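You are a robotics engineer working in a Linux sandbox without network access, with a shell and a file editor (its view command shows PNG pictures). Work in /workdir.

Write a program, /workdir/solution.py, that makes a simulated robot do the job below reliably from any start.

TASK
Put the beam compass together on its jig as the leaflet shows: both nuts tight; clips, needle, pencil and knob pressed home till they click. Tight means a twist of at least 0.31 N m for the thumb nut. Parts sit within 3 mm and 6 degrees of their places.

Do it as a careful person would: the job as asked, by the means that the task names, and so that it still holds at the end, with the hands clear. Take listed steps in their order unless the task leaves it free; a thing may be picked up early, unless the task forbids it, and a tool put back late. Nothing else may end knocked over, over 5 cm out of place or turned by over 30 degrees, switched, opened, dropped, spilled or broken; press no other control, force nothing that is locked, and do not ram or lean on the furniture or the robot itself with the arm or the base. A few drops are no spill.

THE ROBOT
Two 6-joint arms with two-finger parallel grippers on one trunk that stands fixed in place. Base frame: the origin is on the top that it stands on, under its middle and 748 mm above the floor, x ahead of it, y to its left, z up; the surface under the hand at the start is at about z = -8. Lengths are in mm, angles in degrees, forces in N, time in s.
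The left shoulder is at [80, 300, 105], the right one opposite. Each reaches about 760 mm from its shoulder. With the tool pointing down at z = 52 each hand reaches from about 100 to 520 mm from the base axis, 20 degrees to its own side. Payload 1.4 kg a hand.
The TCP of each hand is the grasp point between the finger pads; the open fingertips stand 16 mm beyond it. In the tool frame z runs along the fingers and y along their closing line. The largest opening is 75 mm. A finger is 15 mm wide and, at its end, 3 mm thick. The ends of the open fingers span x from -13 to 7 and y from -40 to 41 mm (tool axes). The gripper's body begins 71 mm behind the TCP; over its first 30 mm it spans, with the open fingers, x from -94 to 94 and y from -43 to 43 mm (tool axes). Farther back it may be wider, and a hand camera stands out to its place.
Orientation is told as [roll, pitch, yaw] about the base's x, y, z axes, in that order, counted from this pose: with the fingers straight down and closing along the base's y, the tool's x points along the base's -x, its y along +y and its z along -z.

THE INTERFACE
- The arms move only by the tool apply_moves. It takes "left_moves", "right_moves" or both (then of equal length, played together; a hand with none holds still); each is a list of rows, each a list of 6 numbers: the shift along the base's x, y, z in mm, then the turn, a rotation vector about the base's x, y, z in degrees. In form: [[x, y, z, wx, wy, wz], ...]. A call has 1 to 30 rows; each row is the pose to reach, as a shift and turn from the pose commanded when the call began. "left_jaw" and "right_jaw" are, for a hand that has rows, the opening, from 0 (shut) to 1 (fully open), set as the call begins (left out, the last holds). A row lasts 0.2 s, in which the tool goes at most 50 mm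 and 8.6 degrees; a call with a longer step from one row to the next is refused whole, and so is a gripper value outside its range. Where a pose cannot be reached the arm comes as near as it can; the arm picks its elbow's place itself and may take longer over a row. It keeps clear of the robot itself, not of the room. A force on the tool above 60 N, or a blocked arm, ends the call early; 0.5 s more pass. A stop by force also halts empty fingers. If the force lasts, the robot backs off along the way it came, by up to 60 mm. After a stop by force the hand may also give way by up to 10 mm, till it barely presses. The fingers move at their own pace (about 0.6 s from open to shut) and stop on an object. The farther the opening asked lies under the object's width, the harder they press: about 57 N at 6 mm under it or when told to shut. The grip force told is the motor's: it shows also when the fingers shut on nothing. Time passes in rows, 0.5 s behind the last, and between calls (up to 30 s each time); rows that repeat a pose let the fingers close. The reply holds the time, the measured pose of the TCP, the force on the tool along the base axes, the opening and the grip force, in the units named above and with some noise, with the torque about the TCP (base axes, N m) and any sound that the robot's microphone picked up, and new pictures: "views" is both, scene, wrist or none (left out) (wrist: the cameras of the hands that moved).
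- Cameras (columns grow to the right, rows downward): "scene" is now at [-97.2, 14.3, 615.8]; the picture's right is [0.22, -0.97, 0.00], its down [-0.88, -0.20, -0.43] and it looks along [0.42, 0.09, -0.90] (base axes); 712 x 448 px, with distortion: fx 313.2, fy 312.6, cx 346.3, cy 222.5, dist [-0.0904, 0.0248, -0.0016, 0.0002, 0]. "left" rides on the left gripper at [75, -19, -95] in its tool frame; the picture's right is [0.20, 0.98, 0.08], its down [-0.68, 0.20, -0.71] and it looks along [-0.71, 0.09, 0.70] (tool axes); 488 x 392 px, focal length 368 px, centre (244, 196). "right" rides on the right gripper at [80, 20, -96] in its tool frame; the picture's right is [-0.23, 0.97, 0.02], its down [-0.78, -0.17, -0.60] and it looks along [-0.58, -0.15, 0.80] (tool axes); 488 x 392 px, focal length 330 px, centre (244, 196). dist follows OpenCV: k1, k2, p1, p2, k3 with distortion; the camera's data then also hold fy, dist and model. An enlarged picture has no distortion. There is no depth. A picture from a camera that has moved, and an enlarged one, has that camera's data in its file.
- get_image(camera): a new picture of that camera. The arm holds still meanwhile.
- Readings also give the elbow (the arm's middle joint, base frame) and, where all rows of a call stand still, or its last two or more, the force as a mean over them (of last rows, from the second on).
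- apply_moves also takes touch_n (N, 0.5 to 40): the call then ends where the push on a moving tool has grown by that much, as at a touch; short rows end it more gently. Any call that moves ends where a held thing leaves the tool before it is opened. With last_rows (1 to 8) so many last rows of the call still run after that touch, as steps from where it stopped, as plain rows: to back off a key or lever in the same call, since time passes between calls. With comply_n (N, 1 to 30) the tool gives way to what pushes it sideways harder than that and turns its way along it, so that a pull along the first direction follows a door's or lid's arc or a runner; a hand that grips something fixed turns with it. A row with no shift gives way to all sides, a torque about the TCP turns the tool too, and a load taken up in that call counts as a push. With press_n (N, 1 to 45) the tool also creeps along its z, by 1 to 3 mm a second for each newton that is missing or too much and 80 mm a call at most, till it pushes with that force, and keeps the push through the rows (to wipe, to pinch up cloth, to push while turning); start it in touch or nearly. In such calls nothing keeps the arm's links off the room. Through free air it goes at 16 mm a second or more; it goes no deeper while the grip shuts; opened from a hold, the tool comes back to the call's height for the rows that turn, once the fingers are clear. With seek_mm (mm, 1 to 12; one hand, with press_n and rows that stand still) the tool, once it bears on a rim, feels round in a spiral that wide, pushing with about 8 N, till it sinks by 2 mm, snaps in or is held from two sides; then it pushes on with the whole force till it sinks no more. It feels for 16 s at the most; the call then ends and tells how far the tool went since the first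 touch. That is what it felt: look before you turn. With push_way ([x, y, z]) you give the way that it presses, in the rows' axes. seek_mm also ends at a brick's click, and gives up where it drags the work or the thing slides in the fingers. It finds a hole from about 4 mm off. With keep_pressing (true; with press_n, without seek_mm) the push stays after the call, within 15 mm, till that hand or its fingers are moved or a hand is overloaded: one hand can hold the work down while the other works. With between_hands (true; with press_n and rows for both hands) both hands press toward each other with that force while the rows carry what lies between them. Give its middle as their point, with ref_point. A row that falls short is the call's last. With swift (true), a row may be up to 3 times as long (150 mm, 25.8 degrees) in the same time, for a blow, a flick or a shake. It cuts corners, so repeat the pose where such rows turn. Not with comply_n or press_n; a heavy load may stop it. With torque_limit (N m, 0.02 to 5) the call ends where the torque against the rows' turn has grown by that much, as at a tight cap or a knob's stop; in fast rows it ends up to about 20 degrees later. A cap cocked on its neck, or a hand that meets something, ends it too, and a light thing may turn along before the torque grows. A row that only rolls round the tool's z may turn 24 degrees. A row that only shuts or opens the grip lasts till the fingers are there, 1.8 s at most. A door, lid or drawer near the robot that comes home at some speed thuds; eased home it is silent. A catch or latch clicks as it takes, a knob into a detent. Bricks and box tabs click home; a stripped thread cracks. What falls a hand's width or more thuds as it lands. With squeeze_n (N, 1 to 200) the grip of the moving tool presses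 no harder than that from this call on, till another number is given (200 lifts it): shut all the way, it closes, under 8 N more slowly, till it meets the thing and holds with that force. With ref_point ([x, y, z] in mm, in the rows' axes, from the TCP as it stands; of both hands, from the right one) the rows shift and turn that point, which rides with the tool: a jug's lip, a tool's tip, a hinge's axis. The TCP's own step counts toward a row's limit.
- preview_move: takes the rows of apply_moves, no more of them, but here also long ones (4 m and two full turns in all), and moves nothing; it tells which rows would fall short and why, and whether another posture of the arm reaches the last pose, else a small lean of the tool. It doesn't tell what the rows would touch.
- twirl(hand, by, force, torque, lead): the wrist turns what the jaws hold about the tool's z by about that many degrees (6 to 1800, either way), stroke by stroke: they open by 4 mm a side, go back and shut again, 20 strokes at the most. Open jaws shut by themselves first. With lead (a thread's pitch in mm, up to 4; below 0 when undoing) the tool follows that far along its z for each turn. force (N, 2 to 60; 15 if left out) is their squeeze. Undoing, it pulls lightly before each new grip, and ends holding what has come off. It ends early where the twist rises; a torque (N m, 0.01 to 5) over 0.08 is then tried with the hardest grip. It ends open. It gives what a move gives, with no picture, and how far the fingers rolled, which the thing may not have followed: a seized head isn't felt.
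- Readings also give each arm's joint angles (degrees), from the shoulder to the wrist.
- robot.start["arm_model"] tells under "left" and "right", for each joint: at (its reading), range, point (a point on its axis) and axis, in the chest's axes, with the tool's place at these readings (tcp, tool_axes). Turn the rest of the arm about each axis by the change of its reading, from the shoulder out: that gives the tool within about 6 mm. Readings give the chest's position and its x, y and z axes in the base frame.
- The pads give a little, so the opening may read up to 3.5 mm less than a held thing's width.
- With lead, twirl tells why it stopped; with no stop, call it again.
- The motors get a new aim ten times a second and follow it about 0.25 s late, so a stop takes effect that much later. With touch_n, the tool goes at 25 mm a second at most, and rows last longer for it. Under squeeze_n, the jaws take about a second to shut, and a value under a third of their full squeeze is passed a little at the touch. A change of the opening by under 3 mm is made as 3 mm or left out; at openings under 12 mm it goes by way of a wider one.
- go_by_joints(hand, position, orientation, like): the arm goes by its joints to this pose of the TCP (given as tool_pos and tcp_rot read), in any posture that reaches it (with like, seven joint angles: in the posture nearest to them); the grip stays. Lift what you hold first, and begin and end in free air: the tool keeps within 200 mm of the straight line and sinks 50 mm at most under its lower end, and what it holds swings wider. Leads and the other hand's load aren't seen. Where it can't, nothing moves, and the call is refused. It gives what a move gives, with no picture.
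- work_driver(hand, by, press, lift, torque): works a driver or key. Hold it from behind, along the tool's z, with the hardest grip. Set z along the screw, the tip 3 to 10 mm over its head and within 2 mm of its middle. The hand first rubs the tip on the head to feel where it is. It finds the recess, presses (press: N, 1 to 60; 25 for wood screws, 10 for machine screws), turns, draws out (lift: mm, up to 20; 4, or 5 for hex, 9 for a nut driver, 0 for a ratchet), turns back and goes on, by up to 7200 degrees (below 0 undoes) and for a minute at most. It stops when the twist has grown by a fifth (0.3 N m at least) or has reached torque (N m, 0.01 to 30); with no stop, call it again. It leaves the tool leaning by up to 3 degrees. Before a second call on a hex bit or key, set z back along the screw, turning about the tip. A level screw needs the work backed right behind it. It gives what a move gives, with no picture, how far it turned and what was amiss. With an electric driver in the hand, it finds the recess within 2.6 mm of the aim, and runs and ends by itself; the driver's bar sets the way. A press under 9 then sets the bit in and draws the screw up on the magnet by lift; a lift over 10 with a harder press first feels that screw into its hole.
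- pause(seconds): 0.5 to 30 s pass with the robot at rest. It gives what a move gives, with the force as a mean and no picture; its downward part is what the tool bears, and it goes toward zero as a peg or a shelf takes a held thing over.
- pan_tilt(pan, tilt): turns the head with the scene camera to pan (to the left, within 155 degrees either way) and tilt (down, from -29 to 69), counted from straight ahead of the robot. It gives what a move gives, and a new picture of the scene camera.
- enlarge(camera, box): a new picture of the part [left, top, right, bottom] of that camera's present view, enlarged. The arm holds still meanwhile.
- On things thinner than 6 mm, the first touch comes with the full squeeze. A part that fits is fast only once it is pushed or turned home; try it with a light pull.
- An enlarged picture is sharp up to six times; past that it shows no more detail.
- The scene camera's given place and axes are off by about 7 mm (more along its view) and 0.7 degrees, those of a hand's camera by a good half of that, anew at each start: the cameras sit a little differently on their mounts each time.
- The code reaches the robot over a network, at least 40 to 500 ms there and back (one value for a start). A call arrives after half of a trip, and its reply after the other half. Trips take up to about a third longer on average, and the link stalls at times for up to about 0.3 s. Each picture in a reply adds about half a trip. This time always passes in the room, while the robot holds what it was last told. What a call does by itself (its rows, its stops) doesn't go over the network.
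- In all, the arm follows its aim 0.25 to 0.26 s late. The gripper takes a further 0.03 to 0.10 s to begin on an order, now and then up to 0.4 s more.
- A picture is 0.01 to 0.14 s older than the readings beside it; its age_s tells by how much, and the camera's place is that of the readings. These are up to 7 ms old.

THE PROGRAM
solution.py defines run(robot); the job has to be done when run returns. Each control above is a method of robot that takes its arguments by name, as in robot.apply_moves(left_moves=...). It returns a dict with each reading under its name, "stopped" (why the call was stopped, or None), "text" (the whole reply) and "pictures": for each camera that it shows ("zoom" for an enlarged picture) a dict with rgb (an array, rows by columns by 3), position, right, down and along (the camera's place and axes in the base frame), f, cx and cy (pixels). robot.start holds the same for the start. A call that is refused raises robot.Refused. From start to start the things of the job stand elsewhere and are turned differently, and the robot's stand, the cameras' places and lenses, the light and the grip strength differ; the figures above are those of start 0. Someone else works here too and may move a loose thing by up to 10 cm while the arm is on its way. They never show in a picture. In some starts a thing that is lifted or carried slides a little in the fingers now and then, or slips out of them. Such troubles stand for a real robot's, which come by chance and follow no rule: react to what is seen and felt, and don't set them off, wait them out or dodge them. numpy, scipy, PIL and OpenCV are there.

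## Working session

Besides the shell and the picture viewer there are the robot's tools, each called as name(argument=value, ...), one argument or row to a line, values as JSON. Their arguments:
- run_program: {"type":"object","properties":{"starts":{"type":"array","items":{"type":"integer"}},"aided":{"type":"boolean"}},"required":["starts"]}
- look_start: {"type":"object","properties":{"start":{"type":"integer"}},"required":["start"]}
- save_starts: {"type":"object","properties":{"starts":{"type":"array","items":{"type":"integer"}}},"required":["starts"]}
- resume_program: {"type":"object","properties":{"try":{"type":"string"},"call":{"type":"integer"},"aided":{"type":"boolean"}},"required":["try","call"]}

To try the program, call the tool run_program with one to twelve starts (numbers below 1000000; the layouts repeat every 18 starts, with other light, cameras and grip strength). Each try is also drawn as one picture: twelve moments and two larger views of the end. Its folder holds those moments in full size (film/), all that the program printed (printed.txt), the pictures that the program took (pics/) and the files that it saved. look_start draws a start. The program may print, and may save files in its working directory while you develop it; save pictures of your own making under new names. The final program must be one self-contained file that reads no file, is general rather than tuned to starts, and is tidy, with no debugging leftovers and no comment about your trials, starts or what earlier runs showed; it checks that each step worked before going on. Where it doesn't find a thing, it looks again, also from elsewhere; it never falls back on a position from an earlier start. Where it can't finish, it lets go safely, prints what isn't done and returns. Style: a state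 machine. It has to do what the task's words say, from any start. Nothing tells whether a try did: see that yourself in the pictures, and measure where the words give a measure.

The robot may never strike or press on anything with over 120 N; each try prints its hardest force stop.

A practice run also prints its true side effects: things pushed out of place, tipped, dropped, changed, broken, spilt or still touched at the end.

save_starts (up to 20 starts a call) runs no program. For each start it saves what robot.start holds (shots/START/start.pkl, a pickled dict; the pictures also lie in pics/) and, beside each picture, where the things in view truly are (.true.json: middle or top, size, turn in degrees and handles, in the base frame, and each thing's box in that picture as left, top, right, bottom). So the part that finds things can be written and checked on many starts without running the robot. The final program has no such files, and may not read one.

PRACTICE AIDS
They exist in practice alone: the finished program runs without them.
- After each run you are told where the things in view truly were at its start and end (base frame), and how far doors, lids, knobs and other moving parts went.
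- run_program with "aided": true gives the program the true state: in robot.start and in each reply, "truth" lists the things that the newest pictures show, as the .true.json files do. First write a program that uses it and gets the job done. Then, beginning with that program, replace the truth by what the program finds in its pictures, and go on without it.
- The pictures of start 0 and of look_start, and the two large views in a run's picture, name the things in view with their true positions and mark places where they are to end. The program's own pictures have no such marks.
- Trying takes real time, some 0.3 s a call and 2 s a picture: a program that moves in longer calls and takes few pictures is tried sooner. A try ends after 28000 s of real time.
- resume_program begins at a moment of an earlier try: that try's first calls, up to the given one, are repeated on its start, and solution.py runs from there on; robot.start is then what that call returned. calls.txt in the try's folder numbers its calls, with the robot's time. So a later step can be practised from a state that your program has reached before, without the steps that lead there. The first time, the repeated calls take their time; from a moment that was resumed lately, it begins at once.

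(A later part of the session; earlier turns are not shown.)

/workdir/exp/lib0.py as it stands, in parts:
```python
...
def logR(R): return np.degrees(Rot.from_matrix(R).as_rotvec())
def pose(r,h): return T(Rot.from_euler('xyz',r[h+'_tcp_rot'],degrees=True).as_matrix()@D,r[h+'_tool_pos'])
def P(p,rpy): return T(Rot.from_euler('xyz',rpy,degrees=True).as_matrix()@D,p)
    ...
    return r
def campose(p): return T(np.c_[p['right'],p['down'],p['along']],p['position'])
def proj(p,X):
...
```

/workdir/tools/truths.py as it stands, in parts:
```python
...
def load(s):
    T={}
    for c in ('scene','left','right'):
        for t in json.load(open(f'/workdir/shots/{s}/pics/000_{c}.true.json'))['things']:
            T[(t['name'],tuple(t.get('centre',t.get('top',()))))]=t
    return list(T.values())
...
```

View /workdir/tmp/a.png

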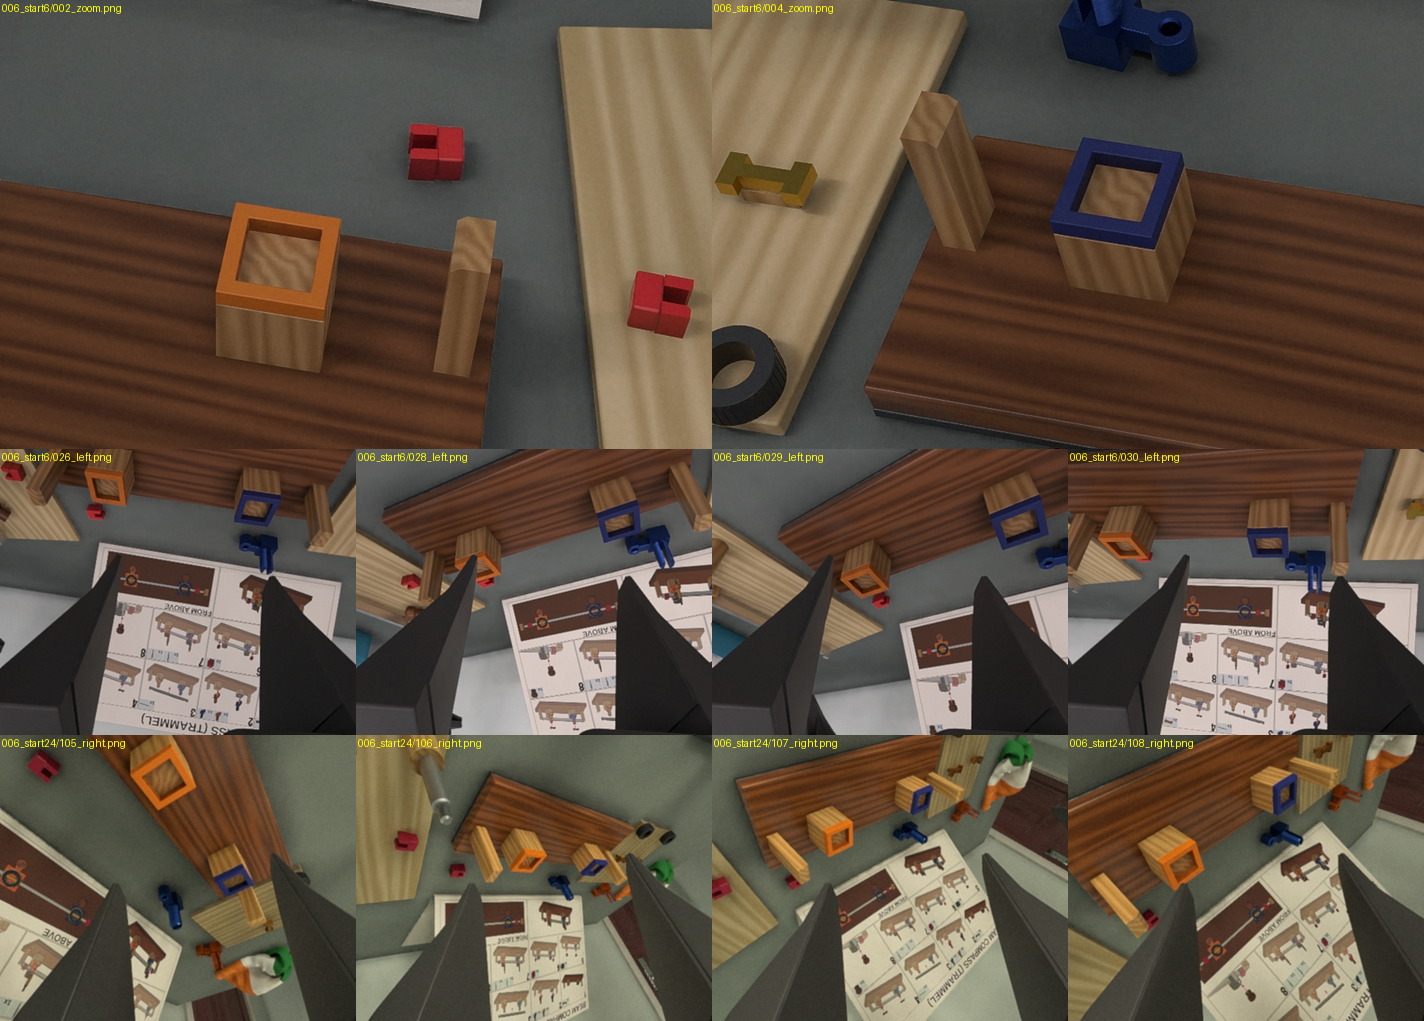

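```bash
cd /workdir; mkdir -p src; cat > src/a_geometry.py <<'EOF'
import math
from dataclasses import dataclass, field

import cv2
import numpy as np

cv2.setNumThreads(1)


# --------------------------------------------------------------------------- poses

X, Y, Z = np.eye(3)


def unit(v):
    v = np.asarray(v, float)
    return v / np.maximum(np.linalg.norm(v, axis=-1, keepdims=True), 1e-12)


def length(v):
    return float(np.linalg.norm(v))


def angle_between(a, b):
    return math.degrees(math.acos(np.clip(unit(a) @ unit(b), -1, 1)))


def rotation(vector):
    """Rotation matrix of a rotation vector in degrees."""
    return cv2.Rodrigues(np.radians(np.asarray(vector, float)))[0]


def rotation_vector(matrix):
    skew = np.array([matrix[2, 1] - matrix[1, 2], matrix[0, 2] - matrix[2, 0], matrix[1, 0] - matrix[0, 1]]) / 2
    sine, cosine = length(skew), (np.trace(matrix[:3, :3]) - 1) / 2
    if cosine < -0.99:
        return np.degrees(cv2.Rodrigues(np.ascontiguousarray(matrix[:3, :3]))[0].ravel())
    return np.degrees(skew * (math.atan2(sine, cosine) / sine if sine > 1e-9 else 1))


def turn_onto(a, b):
    """The shortest turn, as a rotation vector, that takes direction a to direction b."""
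    axis = np.cross(a, b)
    if length(axis) < 1e-9:
        axis = np.cross(a, X if abs(a[0]) < 0.9 * length(a) else Y)
    return unit(axis) * angle_between(a, b)


def frame(position=(0, 0, 0), turn=(0, 0, 0)):
    """A pose from a position and either a rotation vector or a rotation matrix."""
    pose = np.eye(4)
    pose[:3, :3] = turn if np.ndim(turn) == 2 else rotation(turn)
    pose[:3, 3] = position
    return pose


def inverse(pose):
    return frame(-pose[:3, :3].T @ pose[:3, 3], pose[:3, :3].T)


def carry(pose, points):
    return np.asarray(points, float) @ pose[:3, :3].T + pose[:3, 3]


def moved(pose, shift=(0, 0, 0), turn=(0, 0, 0)):
    """The pose shifted, and turned about its own origin, both in the outer axes."""
    return frame(pose[:3, 3] + shift, rotation(turn) @ pose[:3, :3])


def step_between(start, goal):
    """Shift and turn (six numbers) that take one pose to another."""
    return np.r_[goal[:3, 3] - start[:3, 3], rotation_vector(goal[:3, :3] @ start[:3, :3].T)]


def blend(start, goal, share):
    step = step_between(start, goal) * share
    return moved(start, step[:3], step[3:])


# --------------------------------------------------------------------------- arm kinematics

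HANDS = ("left", "right")
ARM_FOOT = {"left": np.array([60.0, 300.0, 105.0]), "right": np.array([60.0, -300.0, 105.0])}
LINKS = np.array([[0, 0, 0], [20, 0, 0], [0, 0, 264], [245, 0, 60], [0, 0, -74], [0, 0, 0]], float)
JOINT_AXES = (2, 1, 1, 1, 0, 2)
JOINT_RANGE = np.array([[-145, 145], [-88, 118], [-88, 85], [-178, -2], [-88, 88], [-118, 118]], float)
FINGERS_DOWN = np.diag([-1.0, 1.0, -1.0])
WRIST_TO_TOOL = frame((-44, 0, -166.3), FINGERS_DOWN)


def link_frames(hand, joints):
    """Frames of the six links and of the tool, (..., 7, 4, 4), for joint angles (..., 6)."""
    joints = np.radians(joints)
    steps = np.zeros(joints.shape + (4, 4)) + np.eye(4)
    steps[..., :3, 3] = LINKS
    pose, frames = frame(ARM_FOOT[hand]), []
    for k, axis in enumerate(JOINT_AXES):
        i, j = (axis + 1) % 3, (axis + 2) % 3
        step = steps[..., k, :, :]
        step[..., i, i] = step[..., j, j] = np.cos(joints[..., k])
        step[..., j, i] = np.sin(joints[..., k])
        step[..., i, j] = -step[..., j, i]
        pose = pose @ step
        frames.append(pose)
    return np.stack(frames + [pose @ WRIST_TO_TOOL], axis=-3)


def tool_pose(hand, joints):
    return link_frames(hand, joints)[..., 6, :, :]


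def joints_for(hand, poses):
    """Joint angles (elbow up) for tool poses, and by how many degrees they keep within their ranges."""
    wrist = poses @ inverse(WRIST_TO_TOOL)
    x, y, z = np.moveaxis(wrist[..., :3, 3] - ARM_FOOT[hand], -1, 0)
    swing = np.arctan2(y, x)
    cos, sin = np.cos(swing)[..., None], np.sin(swing)[..., None]
    ahead = cos * wrist[..., 0, :3] + sin * wrist[..., 1, :3]
    aside = cos * wrist[..., 1, :3] - sin * wrist[..., 0, :3]
    pitch = np.arctan2(ahead[..., 2], wrist[..., 2, 2])
    lean = -np.arcsin(np.clip(aside[..., 2], -1, 1))
    roll = np.arctan2(aside[..., 0], aside[..., 1])
    out = np.hypot(x, y) - LINKS[1, 0] - LINKS[4, 2] * np.sin(pitch)
    up = z - LINKS[4, 2] * np.cos(pitch)
    upper, fore, span = LINKS[2, 2], length(LINKS[3]), np.hypot(out, up)
    shoulder = np.arctan2(out, up) - np.arccos(np.clip((upper**2 + span**2 - fore**2) / (2 * upper * span), -1, 1))
    elbow = np.arctan2(out - upper * np.sin(shoulder), up - upper * np.cos(shoulder)) - math.atan2(*LINKS[3, ::2])
    joints = np.degrees(np.stack([swing, shoulder, elbow - shoulder, pitch - elbow, lean, roll], axis=-1))
    margin = np.minimum(joints - JOINT_RANGE[:, 0], JOINT_RANGE[:, 1] - joints).min(axis=-1)
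    return joints, np.minimum(margin, (upper + fore - span) / 2)
EOF
cat > src/b_shapes.py <<'EOF'


# --------------------------------------------------------------------------- shapes

class Solid:
    """A convex body, lofted through rings of corners."""

    def __init__(self, rings, paint):
        rings = np.asarray(rings, float)
        self.rings, self.paint = rings, paint
        self.corners = rings.reshape(-1, 3)
        following = np.roll(rings, -1, axis=1)
        middle = self.corners.mean(axis=0)
        sides = unit(np.cross(following[1:] - rings[:-1], rings[1:] - following[:-1]))
        sides *= np.sign(np.sum(sides * (rings[:-1] - middle), axis=-1, keepdims=True))
        caps = unit([np.cross(rings[k], following[k]).sum(axis=0) for k in (0, -1)])
        caps *= np.sign(np.sum(caps * (rings[[0, -1], 0] - middle), axis=-1, keepdims=True))
        self.normals = np.vstack([sides.reshape(-1, 3), caps])
        self.offsets = (self.corners @ self.normals.T).max(axis=0)
        bands = np.concatenate([np.broadcast_to(caps[0], sides[:1].shape), sides,
                                np.broadcast_to(caps[1], sides[:1].shape)])
        around = np.stack([rings, following, bands[:-1], bands[1:]], axis=-2)
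        along = np.stack([rings[:-1], rings[1:], sides, np.roll(sides, 1, axis=1)], axis=-2)
        self.edges = np.vstack([around.reshape(-1, 4, 3), along.reshape(-1, 4, 3)])

    def mirrored(self, axis):
        return Solid(self.rings * (1 - 2 * axis), self.paint)


def rectangle(xs, ys, z):
    (x0, x1), (y0, y1) = [(-v, v) if np.isscalar(v) else v for v in (xs, ys)]
    return [(x0, y0, z), (x1, y0, z), (x1, y1, z), (x0, y1, z)]


def circle(radius, z, at=(0, 0), sides=20):
    angles = np.arange(sides) * 2 * np.pi / sides
    radius *= 1 + (np.pi / sides) ** 2 / 3
    return np.c_[at[0] + radius * np.cos(angles), at[1] + radius * np.sin(angles), np.full(sides, z)]


def box(xs, ys, zs, paint):
    return Solid([rectangle(xs, ys, z) for z in zs], paint)


def turned(profile, paint, at=(0, 0), sides=20):
    """A convex body of revolution from (radius, height) pairs."""
    return Solid([circle(radius, z, at, sides) for radius, z in profile], paint)


class Shape:
    """Convex solids joined to one thing, with points along its edges. Mouths are the rims of its bores."""

    def __init__(self, solids, mouths=(), spacing=1.5):
        self.solids, self.mouths = solids, [ring for ring, _ in mouths]
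        self.corners = np.vstack([solid.corners for solid in solids])
        self.low, self.high = self.corners.min(axis=0), self.corners.max(axis=0)
        self.middle, self.radius = (self.low + self.high) / 2, length(self.high - self.low) / 2
        self.normals = np.vstack([solid.normals for solid in solids]).astype(np.float32)
        self.offsets = np.concatenate([solid.offsets for solid in solids]).astype(np.float32)
        self.starts = np.cumsum([0] + [len(solid.offsets) for solid in solids[:-1]])
        groups = [solid.edges for solid in solids]
        groups += [np.stack(np.broadcast_arrays(ring, np.roll(ring, -1, axis=0), facing, facing), axis=1)
                   for ring, facing in mouths]
        edges = np.vstack(groups)
        owner = np.repeat(np.arange(len(groups)), [len(group) for group in groups])
        counts = self.sample_counts(np.linalg.norm(edges[:, 1] - edges[:, 0], axis=1), spacing)
        share = np.concatenate([(np.arange(n) + 0.5) / n for n in counts])[:, None]
        start, end, face_a, face_b = np.repeat(edges, counts, axis=0).transpose(1, 0, 2)
        points = start + share * (end - start)
        keep = self.exposed(points, face_a, face_b)
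        self.points, self.tangents = points[keep], unit(end - start)[keep]
        self.face_a, self.face_b, self.owner = face_a[keep], face_b[keep], np.repeat(owner, counts)[keep]
        self.sharp = (np.sum(self.face_a * self.face_b, axis=1) < 0.87) | (self.owner >= len(solids))

    @staticmethod
    def sample_counts(lengths, spacing):
        return np.maximum(1, np.round(lengths / spacing)).astype(int)

    def exposed(self, points, face_a, face_b):
        """Edge points that are neither buried in the shape nor on a flat seam between two solids."""
        keep = self.clearance(points) > -0.02
        open_side = np.zeros(len(points), bool)
        for face, other in ((face_a, face_b), (face_b, face_a)):
            across = other - face * np.sum(face * other, axis=1, keepdims=True)
            onward = unit(across) * (np.linalg.norm(across, axis=1, keepdims=True) > 1e-6)
            open_side |= self.clearance(points - 0.1 * onward + 0.1 * face) > 0
            keep &= ~((self.clearance(points + 0.3 * onward - 0.02 * face) < 0)
                      & (self.clearance(points + 0.3 * onward + 0.02 * face) > 0) & onward.any(axis=1))
        return keep & open_side

    def clearance(self, points):
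        """A lower bound of each point's distance from the shape, below zero inside it."""
        heights = self.normals @ np.asarray(points, np.float32).T - self.offsets[:, None]
        return np.min([part.max(axis=0) for part in np.split(heights, self.starts[1:])], axis=0)

    def hides(self, eye, points, grown=-0.1):
        """Whether the shape, grown by so much, stands between the eye and each point."""
        room = (self.offsets + grown - self.normals @ eye).astype(np.float32)[:, None]
        slope = self.normals @ (points - eye).astype(np.float32).T
        slope[slope == 0] = 1e-9
        cut = room / slope
        enter, leave = np.where(slope < 0, cut, 0), np.where(slope > 0, cut, 1)
        hidden = np.zeros(len(points), bool)
        for a, b in zip(self.starts, np.r_[self.starts[1:], len(room)]):
            hidden |= enter[a:b].max(axis=0) < np.minimum(leave[a:b].min(axis=0), 1)
        return hidden

    def edges_seen(self, eye, most):
        """Indices of edge points that show from the eye, and which of them lie on a contour."""
        view = eye - self.points
        front_a, front_b = np.sum(self.face_a * view, axis=1) > 0, np.sum(self.face_b * view, axis=1) > 0
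        index = np.flatnonzero((front_a != front_b) | (front_a & self.sharp))
        index = thinned(index, 2 * most)
        index = thinned(index[~self.hides(eye, self.points[index])], most)
        return index, (front_a != front_b)[index]


def thinned(items, most):
    return items if len(items) <= most else items[np.linspace(0, len(items) - 1, most).astype(int)]
EOF
cat > exp/fit0.py <<'EOF'
# offline fitting tools for measuring shapes
import pickle,sys
for f in ('a_geometry','b_shapes'): exec(open(f'/workdir/src/{f}.py').read())
from scipy.spatial.transform import Rotation as Rot
np.set_printoptions(precision=2,suppress=True,linewidth=170)
def rpose(r,h): return frame(r[h+'_tool_pos'],Rot.from_euler('xyz',r[h+'_tcp_rot'],degrees=True).as_matrix()@FINGERS_DOWN)
OPP=np.array([[.33,.33,.33],[1,-1,0],[-.4,-.4,.8]],np.float32)
class Pic:
    def __init__(s,p):
        s.rgb=p['rgb'];s.f=p['f'];s.c=np.array([p['cx'],p['cy']])-0.5
        u,_,vt=np.linalg.svd(np.c_[p['right'],p['down'],p['along']]); s.pose=frame(p['position'],u@vt)
        s.mask=None
    def proj(s,P): return P[...,:2]/P[...,2:]*s.f+s.c
    def im(s,sig): return cv2.transform(cv2.GaussianBlur(s.rgb.astype(np.float32),(0,0),sig),OPP)
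def sample(pic,shape,M,most=400,occ=()):
    idx,cont=shape.edges_seen(inverse(M)[:3,3],100000)
    P=carry(M,shape.points[idx]); uv=pic.proj(P); H,W=pic.rgb.shape[:2]
    ok=(P[:,2]>20)&(uv[:,0]>3)&(uv[:,0]<W-4)&(uv[:,1]>3)&(uv[:,1]<H-4)
    if pic.mask is not None: ok[ok]&=pic.mask[uv[ok,1].astype(int),uv[ok,0].astype(int)]==0
    for sh,O in occ:
        I=inverse(O); ok&=~sh.hides(I[:3,3],carry(I,P),1.0)
    idx=thinned(idx[ok],most); P=carry(M,shape.points[idx]); uv=pic.proj(P)
    t=unit(pic.proj(P+0.1*shape.tangents[idx]@M[:3,:3].T)-uv); n=np.c_[-t[:,1],t[:,0]]
    return idx,P,uv,n
def peaks(pic,uv,n,reach):
    st=max(1,reach/10); im=pic.im(0.6*st); K=int(np.ceil(reach/st))+2
    k=np.arange(-K,K+1)*st; t=np.c_[n[:,1],-n[:,0]]
    pr=[]
    for o in (-1.5,0,1.5):
        g=(uv[:,None]+k[None,:,None]*n[:,None]+o*st*t[:,None]).astype(np.float32)
        pr.append(cv2.remap(im,g,None,cv2.INTER_LINEAR,borderMode=cv2.BORDER_REPLICATE))
    p=sum(pr)/3; m=np.linalg.norm(p[:,2:]-p[:,:-2],axis=2); c=np.linalg.norm(pr[2]-pr[0],axis=2)[:,2:-2]/1.5
    a,b,d=m[:,:-2],m[:,1:-1],m[:,2:]
    pos=k[2:-2]+st*np.clip(0.5*(a-d)/np.minimum(a-2*b+d,-1e-6),-.5,.5)
    e=np.maximum(b*b-2*c*c,0)/(p[:,2:-2,0]+30)**2
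    return pos,((b>a)&(b>=d))*e/(e+0.08**2)
def jac(pic,P,n,o):
    g=np.c_[n,-(n*P[:,:2]).sum(1)/P[:,2]]*pic.f/P[:,2:]
    return np.c_[g,np.radians(np.cross(P-o,g))]
def assign(pos,w,d,sig):
    k=w*np.exp(-.5*((pos-d[:,None])/sig)**2); s=k.sum(1)
    return (k*pos).sum(1)/(s+1e-9), s/(s+0.25)
def refine(pic,shape,M,reaches=(12,5,3),prior=(20,5),occ=()):
    for reach in reaches:
        idx,P,uv,n=sample(pic,shape,M,occ=occ)
        if len(idx)<10: return M,0,np.eye(6)*1e-6
        pos,w=peaks(pic,uv,n,reach); J=jac(pic,P,n,M[:3,3]); x=np.zeros(6)
        for sig in np.geomspace(reach/2,max(.7,reach/8),8):
            y,W=assign(pos,w,J@x,sig); H=(J.T*W)@J/sig**2/8
            x=np.linalg.solve(H+np.diag(1/np.repeat(prior,3)**2.),(J.T*W)@y/sig**2/8)
        M=moved(M,x[:3],x[3:])
    return M,W.mean()/0.8,H
def coarse(pic,shape,M,R=48,st=3,rolls=(-6,-3,0,3,6),occ=()):
    im=cv2.resize(pic.im(0.5*st),None,fx=1/st,fy=1/st,interpolation=cv2.INTER_AREA)
    gx=cv2.Sobel(im,-1,1,0)/4;gy=cv2.Sobel(im,-1,0,1)/4; E=[]; r=R//st
    for a in np.arange(8)*np.pi/8:
        e=np.maximum(((gx*np.cos(a)+gy*np.sin(a))**2).sum(2)-2*((gy*np.cos(a)-gx*np.sin(a))**2).sum(2),0)/(im[...,0]+30)**2
        E.append(np.pad(e/(e+.2**2),r+1,constant_values=.15))
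    E=np.lib.stride_tricks.sliding_window_view(np.array(E),(2*r+1,2*r+1),(1,2)); out=[]
    for ro in rolls:
        M1=frame(turn=[0,0,ro])@M; idx,P,uv,n=sample(pic,shape,M1,300,occ)
        if len(idx)<10: continue
        o=np.round(np.arctan2(n[:,1],n[:,0])/np.pi*8).astype(int)%8; q=np.round((uv+.5)/st-.5).astype(int)+1
        S=E[o,q[:,1],q[:,0]].mean(0); j,i=np.unravel_index(S.argmax(),S.shape); c=P.mean(0); c/=c[2]
        out.append((S.max(),frame(turn=turn_onto(c,c+np.r_[i-r,j-r,0]*st/pic.f))@M1))
    return [m for s,m in sorted(out,key=lambda t:-t[0])]
def draw(pic,items,up=1):
    im=cv2.resize(pic.rgb,None,fx=up,fy=up,interpolation=cv2.INTER_CUBIC)
    for sh,M in items:
        idx,P,uv,n=sample(pic,sh,M,5000)
        for u,v in np.round((uv+.5)*up-.5).astype(int): im[v,u]=(0,255,0)
    return im
def sheet(ims,cols,out='/workdir/tmp/a.png'):
    h=max(i.shape[0] for i in ims);w=max(i.shape[1] for i in ims);S=np.zeros((h*((len(ims)+cols-1)//cols),w*cols,3),np.uint8)
    for k,i in enumerate(ims): S[k//cols*h:k//cols*h+i.shape[0],k%cols*w:k%cols*w+i.shape[1]]=i
    cv2.imwrite(out,S[...,::-1])
def shape_derivs(build,par,free):
    rec={}; oc,oe=Shape.sample_counts,Shape.exposed
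    Shape.sample_counts=staticmethod(lambda l,s:rec.setdefault('c',oc(l,s)))
    Shape.exposed=lambda s,*a:rec['k'] if 'k' in rec else rec.setdefault('k',oe(s,*a))
    sh=build(**par); D=np.stack([(build(**{**par,k:par[k]+1e-3}).points-sh.points)/1e-3 for k in free],-1)
    Shape.sample_counts,Shape.exposed=staticmethod(oc),oe
    return sh,D
def bundle(build,par,free,views,reaches=(10,6,4,3,3),extra=None):
    """views: [pic,M,occ]; refines dims and per-view poses"""
    for reach in reaches:
        sh,D=shape_derivs(build,par,free); dat=[]
        for v in views:
            idx,P,uv,n=sample(v[0],sh,v[1],900,v[2]); pos,w=peaks(v[0],uv,n,reach); J=jac(v[0],P,n,v[1][:3,3])
            dat.append((pos,w,J,np.einsum('ni,nik->nk',J[:,:3]@v[1][:3,:3],D[idx])))
        m=len(free); x=np.zeros(m+6*len(views))
        for sig in np.geomspace(reach/2,max(.8,reach/6),6):
            H=np.diag(np.r_[np.full(m,1/.7**2),np.full(6*len(views),.01)]); g=np.zeros(len(x)); sup=[]
            for i,(pos,w,J,Js) in enumerate(dat):
                ii=np.r_[:m,m+6*i:m+6*i+6]; A=np.c_[Js,J]; y,W=assign(pos,w,A@x[ii],sig)
                H[np.ix_(ii,ii)]+=(A.T*W)@A/sig**2/4; g[ii]+=(A.T*W)@y/sig**2/4; sup.append(W.mean()/.8)
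            x=np.linalg.solve(H,g)
        for k,d in zip(free,x): par[k]+=d
        for i,v in enumerate(views): d=x[m+6*i:m+6*i+6]; v[1]=moved(v[1],d[:3],d[3:])
    sd=np.sqrt(np.diag(np.linalg.inv(H)))
    print(', '.join(f'{k}={par[k]:.2f}'+('?' if s>.3 else '') for k,s in zip(free,sd)),'support',np.array(sup))
    return build(**par)
JIG=dict(bx=150,y0=-69,y1=41,bz=18,mat=3,sx=78,so=18,sz=50,rz=57,si=12.3,ro=18,p0=131.5,p1=143.5,py=10,pz=88,pc=84,pd=135)
def jig(bx,y0,y1,bz,mat,sx,so,sz,rz,si,ro,p0,p1,py,pz,pc,pd):
    S=[box(bx,(y0,y1),(mat,bz),'walnut')]
    H=[box((sx-so,sx+so),so,(bz,sz),'pine'),box((sx-ro,sx+ro),(si,ro),(sz,rz),'o'),box((sx-ro,sx+ro),(-ro,-si),(sz,rz),'o'),box((sx-ro,sx-si),si,(sz,rz),'o'),box((sx+si,sx+ro),si,(sz,rz),'o'),
       Solid([rectangle((p0,p1),py,bz),rectangle((p0,p1),py,pc),rectangle((pd,p1),py,pz)],'pine')]
    return Shape(S+H+[h.mirrored(X) for h in H],spacing=2.5)
EOF
cat > exp/j1.py <<'EOF'
exec(open('/workdir/exp/fit0.py').read())
sh=jig(**JIG); views=[]
for st,c,yaw in ((0,(306,57,-8),-91),(6,(293,56,-7),-101),(18,(306,57,-8),-91)):
    L=pickle.load(open(f'/workdir/runs/006_start{st}/log.pkl','rb'))
    W=frame(c,[0,0,yaw])@frame([0,14*1.05,0])
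    for n,k,r in L[2:5]:
        p=Pic(r['pictures']['zoom']); M=inverse(p.pose)@W; M[:3,3]/=1.05
        M=coarse(p,sh,M,60,5,(0,))[0]; M,s,H=refine(p,sh,M,(20,12),(3,.5)); views.append([p,M,()]); print(s)
sheet([draw(v[0],[(sh,v[1])]) for v in views[3:6:2]],2)
pickle.dump(views,open('/workdir/tmp/jv.pkl','wb'))
EOF
python3 exp/j1.py
```

```text
0.7061628097060818
0.6571388410745946
0.670802201580307
0.6422513492083537
0.7025675238254692
0.6636928199762074
0.7574567442315102
0.7208432360223597
0.7518123785544863
```

View /workdir/tmp/a.png

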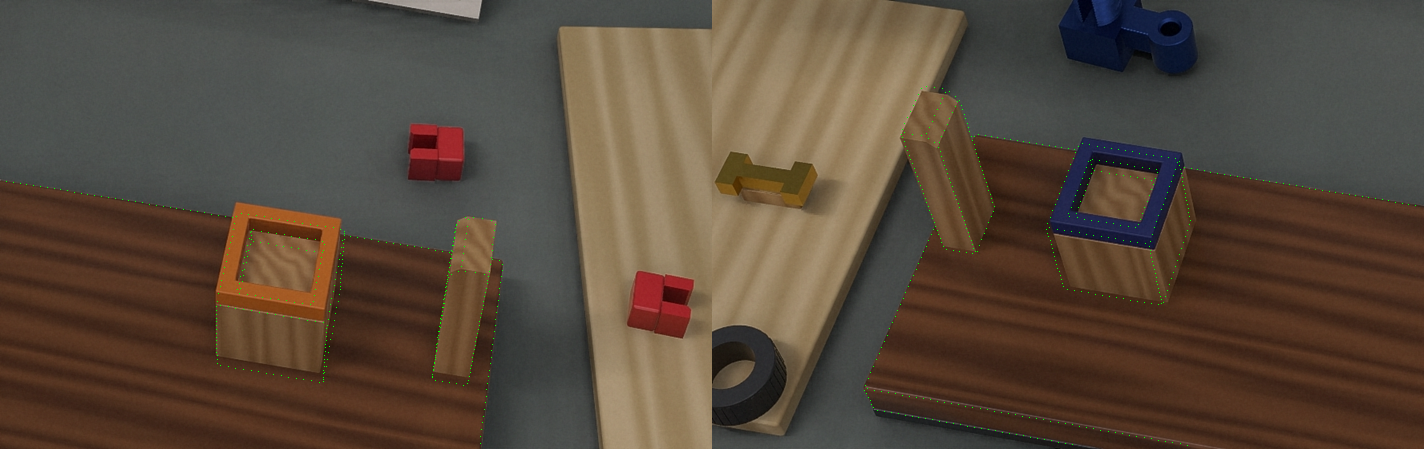

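```bash
cd /workdir; export OMP_NUM_THREADS=1; cat > exp/j2.py <<'EOF'
exec(open('/workdir/exp/fit0.py').read())
par=dict(JIG); par.update(bz=20,sz=53,rz=60,sx=77.5)
sh=jig(**par); views=pickle.load(open('/workdir/tmp/jv.pkl','rb'))
free=[k for k in par if k not in('bx','pz')]
sh=bundle(jig,par,free,views,(14,10,6))
def handviews(st,c,yaw,sh):
    L=pickle.load(open(f'/workdir/runs/006_start{st}/log.pkl','rb')); out=[]
    W=frame(c,[0,0,yaw])@frame([0,-(par['y0']+par['y1'])/2*1.05,0])
    for h in HANDS:
        rs=[r for n,k,r in L[1:] if h in r['pictures']]
        A=np.array([r['pictures'][h]['rgb'].max(2) for r in rs]); mask=cv2.dilate(cv2.morphologyEx((np.percentile(A,75,0)<95).astype(np.uint8),cv2.MORPH_OPEN,np.ones((3,3))),np.ones((7,7)))
        for r in rs:
            p=Pic(r['pictures'][h]); p.mask=mask; M0=inverse(p.pose)@W; M0[:3,3]/=1.05
            c=[refine(p,sh,M,(12,8,4,3)) for M in coarse(p,sh,M0)[:3]]
            if not c: continue
            M,s,H=max(c,key=lambda t:t[1]); out.append([p,M,(),s,h,{k:v for k,v in r.items() if k not in('pictures','truth')},H,W])
    print(st,np.array([v[3] for v in out])); return out
S=((0,(306,57,-8),-91),(6,(293,56,-7),-101),(18,(306,57,-8),-91),(24,(293,56,-7),-101))
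hv=handviews(*S[1],sh)+handviews(*S[2],sh); hv.sort(key=lambda v:-v[3])
sh=bundle(jig,par,free,views+hv[:50],(6,4,4,3,3))
res={s[0]:handviews(*s,sh) for s in S}
sheet([draw(v[0],[(sh,v[1])]) for v in sorted(res[24],key=lambda v:v[3])[::8]],3)
for k in res:
    for v in res[k]: v[0].rgb=None;v[0].mask=None
pickle.dump(res,open('/workdir/tmp/hv.pkl','wb'))
EOF
time python3 exp/j2.py
```

```text
y0=-68.09, y1=38.26, bz=22.19, mat=6.00?, sx=76.47, so=17.65, sz=55.90, rz=63.23, si=12.32, ro=17.66, p0=131.37, p1=143.44, py=9.83, pc=84.13?, pd=134.39 support [0.94 0.76 0.91 0.91 0.75 0.92 0.92 0.79 0.89]
6 [0.76 0.7  0.7  0.72 0.75 0.75 0.76 0.74 0.75 0.8  0.81 0.79 0.69 0.73 0.72 0.8  0.7  0.77 0.75 0.7  0.75 0.77 0.86 0.79 0.76 0.84 0.76 0.79 0.76 0.78 0.76 0.73 0.78
 0.82 0.76 0.73 0.83 0.81 0.82 0.79 0.77 0.71 0.77 0.63]
18 [0.75 0.75 0.74 0.73 0.76 0.75 0.72 0.74 0.74 0.72 0.67 0.67 0.75 0.7  0.66 0.7  0.74 0.75 0.67 0.77 0.74 0.71 0.76 0.74 0.7  0.67 0.71 0.7  0.74 0.75 0.72 0.7  0.79
 0.78 0.82 0.78 0.74 0.78 0.79 0.76 0.75 0.71 0.69 0.74]
y0=-69.78, y1=38.93, bz=21.75, mat=6.66, sx=75.33, so=17.86, sz=56.36, rz=63.41, si=12.43, ro=17.93, p0=131.14, p1=143.50, py=9.93, pc=84.76, pd=134.20 support [0.92 0.9  0.86 0.9  0.7  0.93 0.93 0.77 0.9  0.89 0.89 0.88 0.88 0.87 0.89 0.84 0.88 0.88 0.85 0.85 0.88 0.83 0.85 0.85 0.86 0.85 0.82 0.85 0.84 0.86 0.86 0.88 0.84
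 0.83 0.82 0.86 0.8  0.85 0.88 0.87 0.86 0.86 0.85 0.86 0.88 0.86 0.9  0.83 0.89 0.86 0.86 0.83 0.87 0.86 0.84 0.83 0.8  0.84 0.85]
0 [0.85 0.85 0.84 0.87 0.85 0.83 0.84 0.85 0.86 0.85 0.84 0.85 0.86 0.84 0.84 0.83 0.84 0.85 0.86 0.87 0.81 0.84 0.82 0.82 0.84 0.82 0.86 0.84 0.83 0.8  0.82 0.82 0.83
 0.75 0.8  0.79 0.78 0.77 0.83 0.79 0.8  0.81 0.8  0.83]
6 [0.85 0.87 0.91 0.86 0.86 0.89 0.85 0.89 0.9  0.88 0.88 0.84 0.79 0.84 0.8  0.83 0.82 0.83 0.82 0.89 0.85 0.87 0.89 0.85 0.86 0.88 0.84 0.82 0.85 0.79 0.78 0.78 0.83
 0.89 0.83 0.81 0.87 0.84 0.86 0.87 0.86 0.81 0.81 0.87]
18 [0.86 0.87 0.85 0.84 0.85 0.83 0.79 0.8  0.81 0.82 0.78 0.8  0.82 0.86 0.87 0.85 0.84 0.84 0.85 0.82 0.82 0.74 0.86 0.87 0.82 0.85 0.84 0.79 0.82 0.82 0.8  0.78 0.84
 0.84 0.86 0.85 0.78 0.83 0.84 0.85 0.84 0.84 0.79 0.86]
24 [0.86 0.89 0.87 0.88 0.83 0.85 0.88 0.86 0.89 0.88 0.88 0.89 0.89 0.86 0.88 0.83 0.85 0.83 0.81 0.88 0.86 0.89 0.82 0.81 0.82 0.77 0.84 0.78 0.77 0.78 0.83 0.83 0.8
 0.84 0.85 0.8  0.85 0.84 0.77 0.79 0.84 0.77 0.78 0.85]
real	0m19.460s
user	0m18.995s
sys	0m0.312s
```

View /workdir/tmp/a.png

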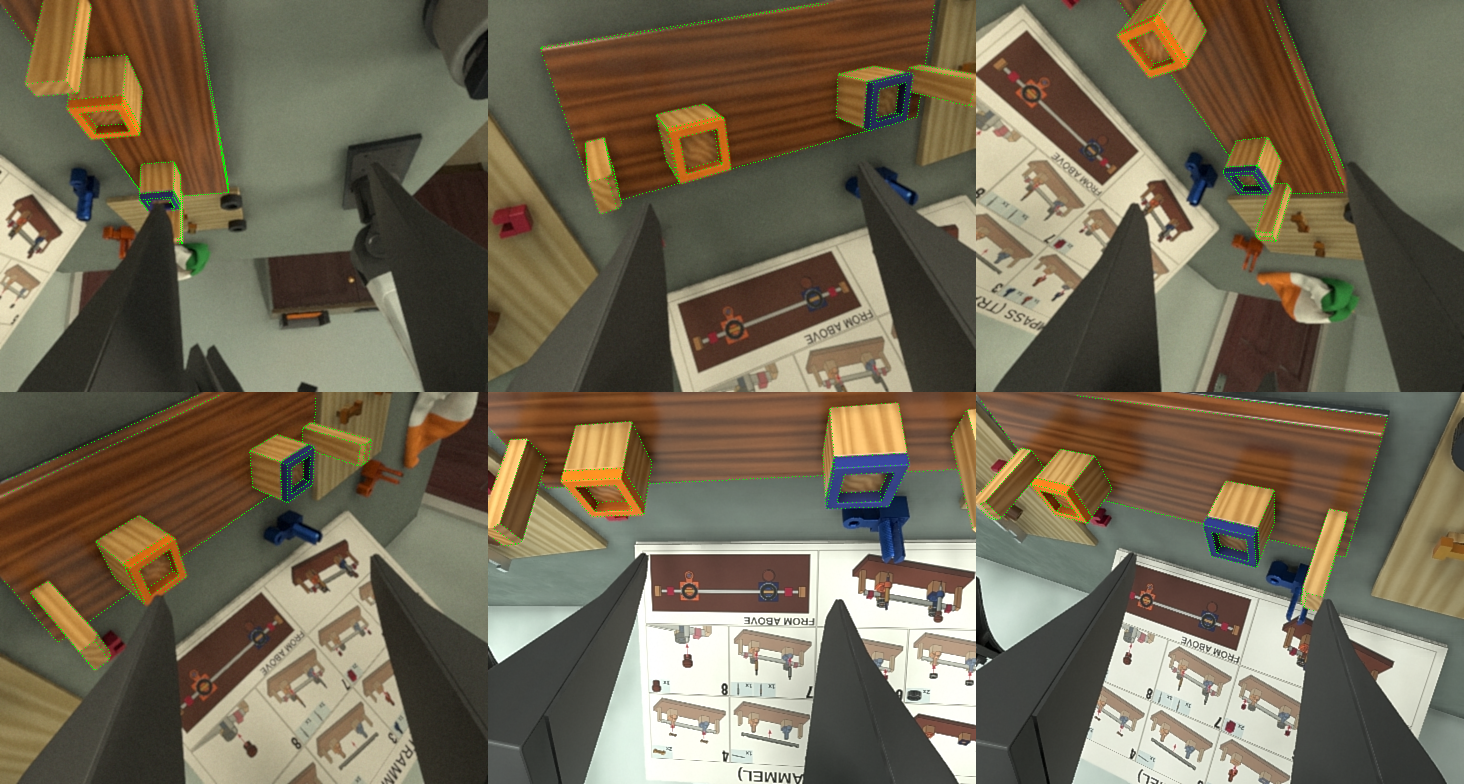

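```bash
cd /workdir; export OMP_NUM_THREADS=1; sed -i 's/par.update(bz=20,sz=53,rz=60,sx=77.5)/par.update(y0=-69.78, y1=38.93, bz=21.75, mat=6.66, sx=75, so=17.86, sz=56.36, rz=63.41, si=12.43, ro=17.93, p0=131.14, p1=143.50, py=9.93, pc=84.76, pd=134.20)/; s/not in(.bx.,.pz.)/not in("sx","pz")/; s/^sh=bundle(jig,par,free,views,(14,10,6))/sh=bundle(jig,par,["mat"],views,(14,10,6))/; s/(6,4,4,3,3)/(6,4,4,3,3,3,3,3,3,3,3,3)/; s/print(st,np.array(\[v\[3\] for v in out\]));//' exp/j2.py; python3 exp/j2.py | cut -c1-230 | head -2
cat > exp/k1.py <<'EOF'
exec(open('/workdir/exp/fit0.py').read())
from scipy.optimize import least_squares
res=pickle.load(open('/workdir/tmp/hv.pkl','rb'))
def jacobian(h,q):
    F=link_frames(h,q); a=np.array([F[k,:3,JOINT_AXES[k]] for k in range(6)])
    return np.c_[np.cross(a,F[6,:3,3]-F[:6,:3,3])/1000,a].T,F,a
def grav(h,q):
    J,F,a=jacobian(h,q); t=np.zeros(6)
    for l,m,c in ((1,1.47,(0,0,132)),(2,.98,(122,0,54)),(3,.47,(0,0,-55)),(4,.4,(0,0,0)),(5,.7,(0,0,-75))):
        p=carry(F[l],c); t[:l+1]+=np.einsum('ij,ij->i',a[:l+1],np.cross(p-F[:l+1,:3,3],[0,0,-9.81*m]))/1000
    return t
if __name__=='__main__':
 for st in res:
  for h in HANDS:
    V=[v for v in res[st] if v[4]==h]
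    Xs=[inverse(rpose(v[5],h))@v[0].pose for v in V]; X0=Xs[0]; d=np.mean([step_between(X0,x) for x in Xs],0); X0=moved(X0,d[:3],d[3:])
    Q=np.array([joints_for(h,v[0].pose@inverse(X0))[0] for v in V]); W=V[0][7]
    G=np.array([grav(h,q) for q in Q])
    def err(x,mode):
        E=[]
        for v,q,g in zip(V,Q,G):
            M=v[1].copy(); M[:3,3]*=1.05
            C=moved(W,x[12:15],[0,0,x[15]])@inverse(M)@inverse(X0@frame(x[6:9],x[9:12]))
            E.append(step_between(tool_pose(h,q+x[:6]+(mode>0)*x[16:22]*g+(mode>1)*x[22:28]*np.tanh(g/.05)),C))
        return np.array(E)
    print(st,h,'raw mean',err(np.zeros(28),0).mean(0),'sd',err(np.zeros(28),0).std(0))
    pr=np.r_[[3]*6,[4]*3,[.5]*3,[.4]*4,[1]*6,[1]*6]
    for mode in (0,1,2):
        s=least_squares(lambda x:np.r_[(err(x,mode)/[.7,.7,.7,.2,.2,.2]).ravel(),x/pr],np.zeros(28),loss='soft_l1')
        print('  mode',mode,'res',1.48*np.median(abs(err(s.x,mode)),0),'dq',s.x[:6],'cam',s.x[6:12],*(('k',s.x[17:22]) if mode else ()),*(('b',s.x[23:28]) if mode>1 else ()))
EOF
python3 exp/k1.py
```

```text
0 left raw mean [-11.32   2.3    4.25  -0.13   0.16   1.05] sd [2.88 3.47 2.83 0.29 0.28 0.27]
  mode 0 res [1.58 0.75 0.36 0.22 0.27 0.22] dq [ 0.12 -0.12  1.12 -0.89 -0.31  0.76] cam [ -4.68   1.1  -13.71  -0.26   0.06   0.23]
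  mode 1 res [1.3  0.6  0.39 0.25 0.26 0.22] dq [ 0.14 -0.26  1.   -0.99 -0.23  0.77] cam [ -4.82   0.83 -13.47  -0.24   0.02   0.16] k [0.04 0.02 0.45 0.1  0.  ]
  mode 2 res [1.31 0.63 0.39 0.25 0.29 0.22] dq [ 0.15 -0.22  0.92 -0.95 -0.24  0.76] cam [ -4.81   0.78 -13.47  -0.23   0.03   0.17] k [0.04 0.01 0.56 0.29 0.  ] b [-0.02  0.1  -0.09 -0.06  0.  ]
0 right raw mean [-14.3    6.29  -0.34   3.58  -1.39  -1.4 ] sd [4.54 4.03 2.67 0.93 0.87 0.46]
  mode 0 res [1.15 1.07 0.97 0.2  0.26 0.5 ] dq [ 2.71  0.37  0.48 -4.37  0.55 -1.94] cam [-0.95 -5.23 -5.79 -0.6  -0.26 -0.09]
  mode 1 res [0.88 1.04 1.2  0.21 0.26 0.49] dq [ 2.54 -0.42  0.52 -4.36  0.49 -1.87] cam [-1.47 -5.45 -5.52 -0.62 -0.11  0.03] k [0.07 0.04 0.36 1.18 0.  ]
  mode 2 res [0.88 1.02 1.2  0.19 0.25 0.46] dq [ 2.53 -0.38  0.45 -4.11  0.49 -1.87] cam [-1.47 -5.5  -5.43 -0.64 -0.11  0.03] k [ 0.07  0.04  0.37  0.95 -0.  ] b [-0.04  0.05 -0.22  0.05  0.  ]
6 left raw mean [-1.46 -1.01  1.77  0.65 -1.72 -2.04] sd [2.01 1.76 1.08 0.62 0.52 0.42]
  mode 0 res [1.4  0.32 0.59 0.33 0.43 0.5 ] dq [-0.47  0.47 -0.03 -0.38  0.23 -2.3 ] cam [-3.21  0.46 -3.99 -0.63  0.08  0.26]
  mode 1 res [1.02 0.61 0.72 0.29 0.44 0.53] dq [-0.59  0.14 -2.32 -0.6   0.27 -2.16] cam [-2.53  0.88 -3.93 -0.51  0.12  0.29] k [ 0.05  0.45  0.12 -0.35  0.  ]
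  mode 2 res [1.01 0.37 0.7  0.27 0.39 0.43] dq [-0.6   0.08 -1.99 -0.62  0.27 -2.1 ] cam [-2.61  0.96 -3.86 -0.52  0.14  0.3 ] k [ 0.05  0.43  0.02 -1.24  0.  ] b [ 0.01 -0.19  0.09  0.26  0.  ]
6 right raw mean [ 0.84  1.05 -2.18  0.42  0.88 -3.31] sd [4.3  3.24 2.33 1.1  1.32 0.49]
  mode 0 res [1.05 0.65 1.51 0.28 0.29 0.46] dq [ 0.14  0.04  0.9  -0.68 -0.55 -2.99] cam [-1.69  3.2   0.64 -0.19 -0.1   0.06]
  mode 1 res [1.04 0.79 1.24 0.27 0.37 0.45] dq [ 0.16 -0.26  0.37 -0.62 -0.6  -3.  ] cam [-1.71  2.98  1.26 -0.16 -0.07  0.09] k [0.04 0.09 0.12 0.43 0.  ]
  mode 2 res [0.86 0.9  1.27 0.29 0.33 0.45] dq [ 0.17 -0.25  0.33 -0.55 -0.61 -3.  ] cam [-1.73  2.91  1.35 -0.16 -0.07  0.1 ] k [ 0.04  0.09  0.15 -0.13 -0.  ] b [-0.03  0.04 -0.06  0.13  0.  ]
18 left raw mean [-2.65  3.89  1.67 -0.3   0.25  1.75] sd [1.69 1.34 0.66 0.35 0.29 0.21]
  mode 0 res [1.04 0.89 0.59 0.11 0.39 0.22] dq [ 0.2  -0.02  0.56 -0.51 -0.22  1.3 ] cam [ 1.66  2.42 -5.34 -0.31  0.26  0.11]
  mode 1 res [0.69 0.76 0.39 0.18 0.35 0.19] dq [ 0.17 -0.24  1.32 -0.77 -0.26  1.45] cam [ 1.58  1.96 -5.13 -0.27  0.34  0.16] k [ 0.04 -0.14  0.71 -0.09  0.  ]
  mode 2 res [0.38 0.61 0.45 0.16 0.29 0.18] dq [ 0.12 -0.28  1.21 -0.87 -0.17  1.52] cam [ 1.56  2.25 -5.29 -0.29  0.29  0.13] k [ 0.04 -0.12  0.46 -0.7  -0.  ] b [-0.03  0.13  0.16  0.13  0.  ]
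18 right raw mean [-10.12   4.79   0.86   2.66  -1.27  -1.09] sd [5.19 3.05 2.89 0.98 1.   0.54]
  mode 0 res [0.47 0.7  1.22 0.17 0.33 0.35] dq [ 2.34 -0.27  1.39 -4.79  0.67 -1.6 ] cam [-1.83  1.6  -6.1   0.44 -0.51 -0.28]
  mode 1 res [0.78 0.84 1.02 0.12 0.31 0.35] dq [ 2.1  -1.34  1.74 -4.89  0.72 -1.56] cam [-2.2   1.46 -6.1   0.48 -0.46 -0.23] k [0.12 0.01 0.42 1.04 0.  ]
  mode 2 res [0.85 0.83 1.03 0.11 0.31 0.35] dq [ 2.11 -1.17  1.45 -5.08  0.73 -1.54] cam [-2.25  1.43 -6.07  0.47 -0.47 -0.23] k [ 0.11  0.03  0.31  1.05 -0.  ] b [-0.12  0.15  0.25 -0.    0.  ]
24 left raw mean [-0.24 -0.25 -1.41  0.67 -1.75 -2.42] sd [1.66 1.37 1.52 0.67 0.5  0.38]
  mode 0 res [0.97 0.75 0.96 0.26 0.27 0.23] dq [-0.52  0.33  0.19 -0.59  0.19 -2.88] cam [ 0.01 -1.01 -1.69 -0.64 -0.01  0.13]
  mode 1 res [0.87 0.8  1.07 0.19 0.21 0.28] dq [-0.59  0.04 -0.12 -0.95  0.2  -2.74] cam [ 0.02 -0.17 -2.18 -0.52  0.05  0.16] k [ 0.05  0.11  0.18 -0.58  0.  ]
  mode 2 res [0.77 0.51 1.11 0.24 0.16 0.29] dq [-0.6   0.02 -0.17 -1.    0.26 -2.69] cam [-0.05 -0.2  -2.25 -0.53  0.02  0.14] k [ 0.05  0.13 -0.15 -1.06 -0.  ] b [ 0.01 -0.02  0.24  0.13  0.  ]
24 right raw mean [-3.15  1.06 -6.98  0.07  0.59 -2.75] sd [1.06 1.11 1.02 0.62 0.58 0.35]
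  mode 0 res [0.69 0.77 0.57 0.19 0.25 0.35] dq [ 0.23  0.27  0.87 -0.78 -0.5  -2.28] cam [-0.06 -2.5   0.39 -0.26 -0.01  0.07]
  mode 1 res [0.51 0.95 0.63 0.19 0.23 0.36] dq [ 0.18 -0.08  2.36 -1.05 -0.53 -2.3 ] cam [-0.05 -2.27  0.09 -0.25  0.01  0.08] k [ 0.04 -0.23  0.34  0.08  0.  ]
  mode 2 res [0.54 0.89 0.65 0.19 0.22 0.31] dq [ 0.19 -0.1   2.22 -0.96 -0.52 -2.32] cam [-0.07 -2.28  0.12 -0.26  0.02  0.09] k [ 0.04 -0.24  0.37 -0.35  0.  ] b [-0.01  0.2  -0.09  0.11  0.  ]  File "/workdir/exp/j2.py", line 17
    return out
              ^
IndentationError: unindent does not match any outer indentation level
```

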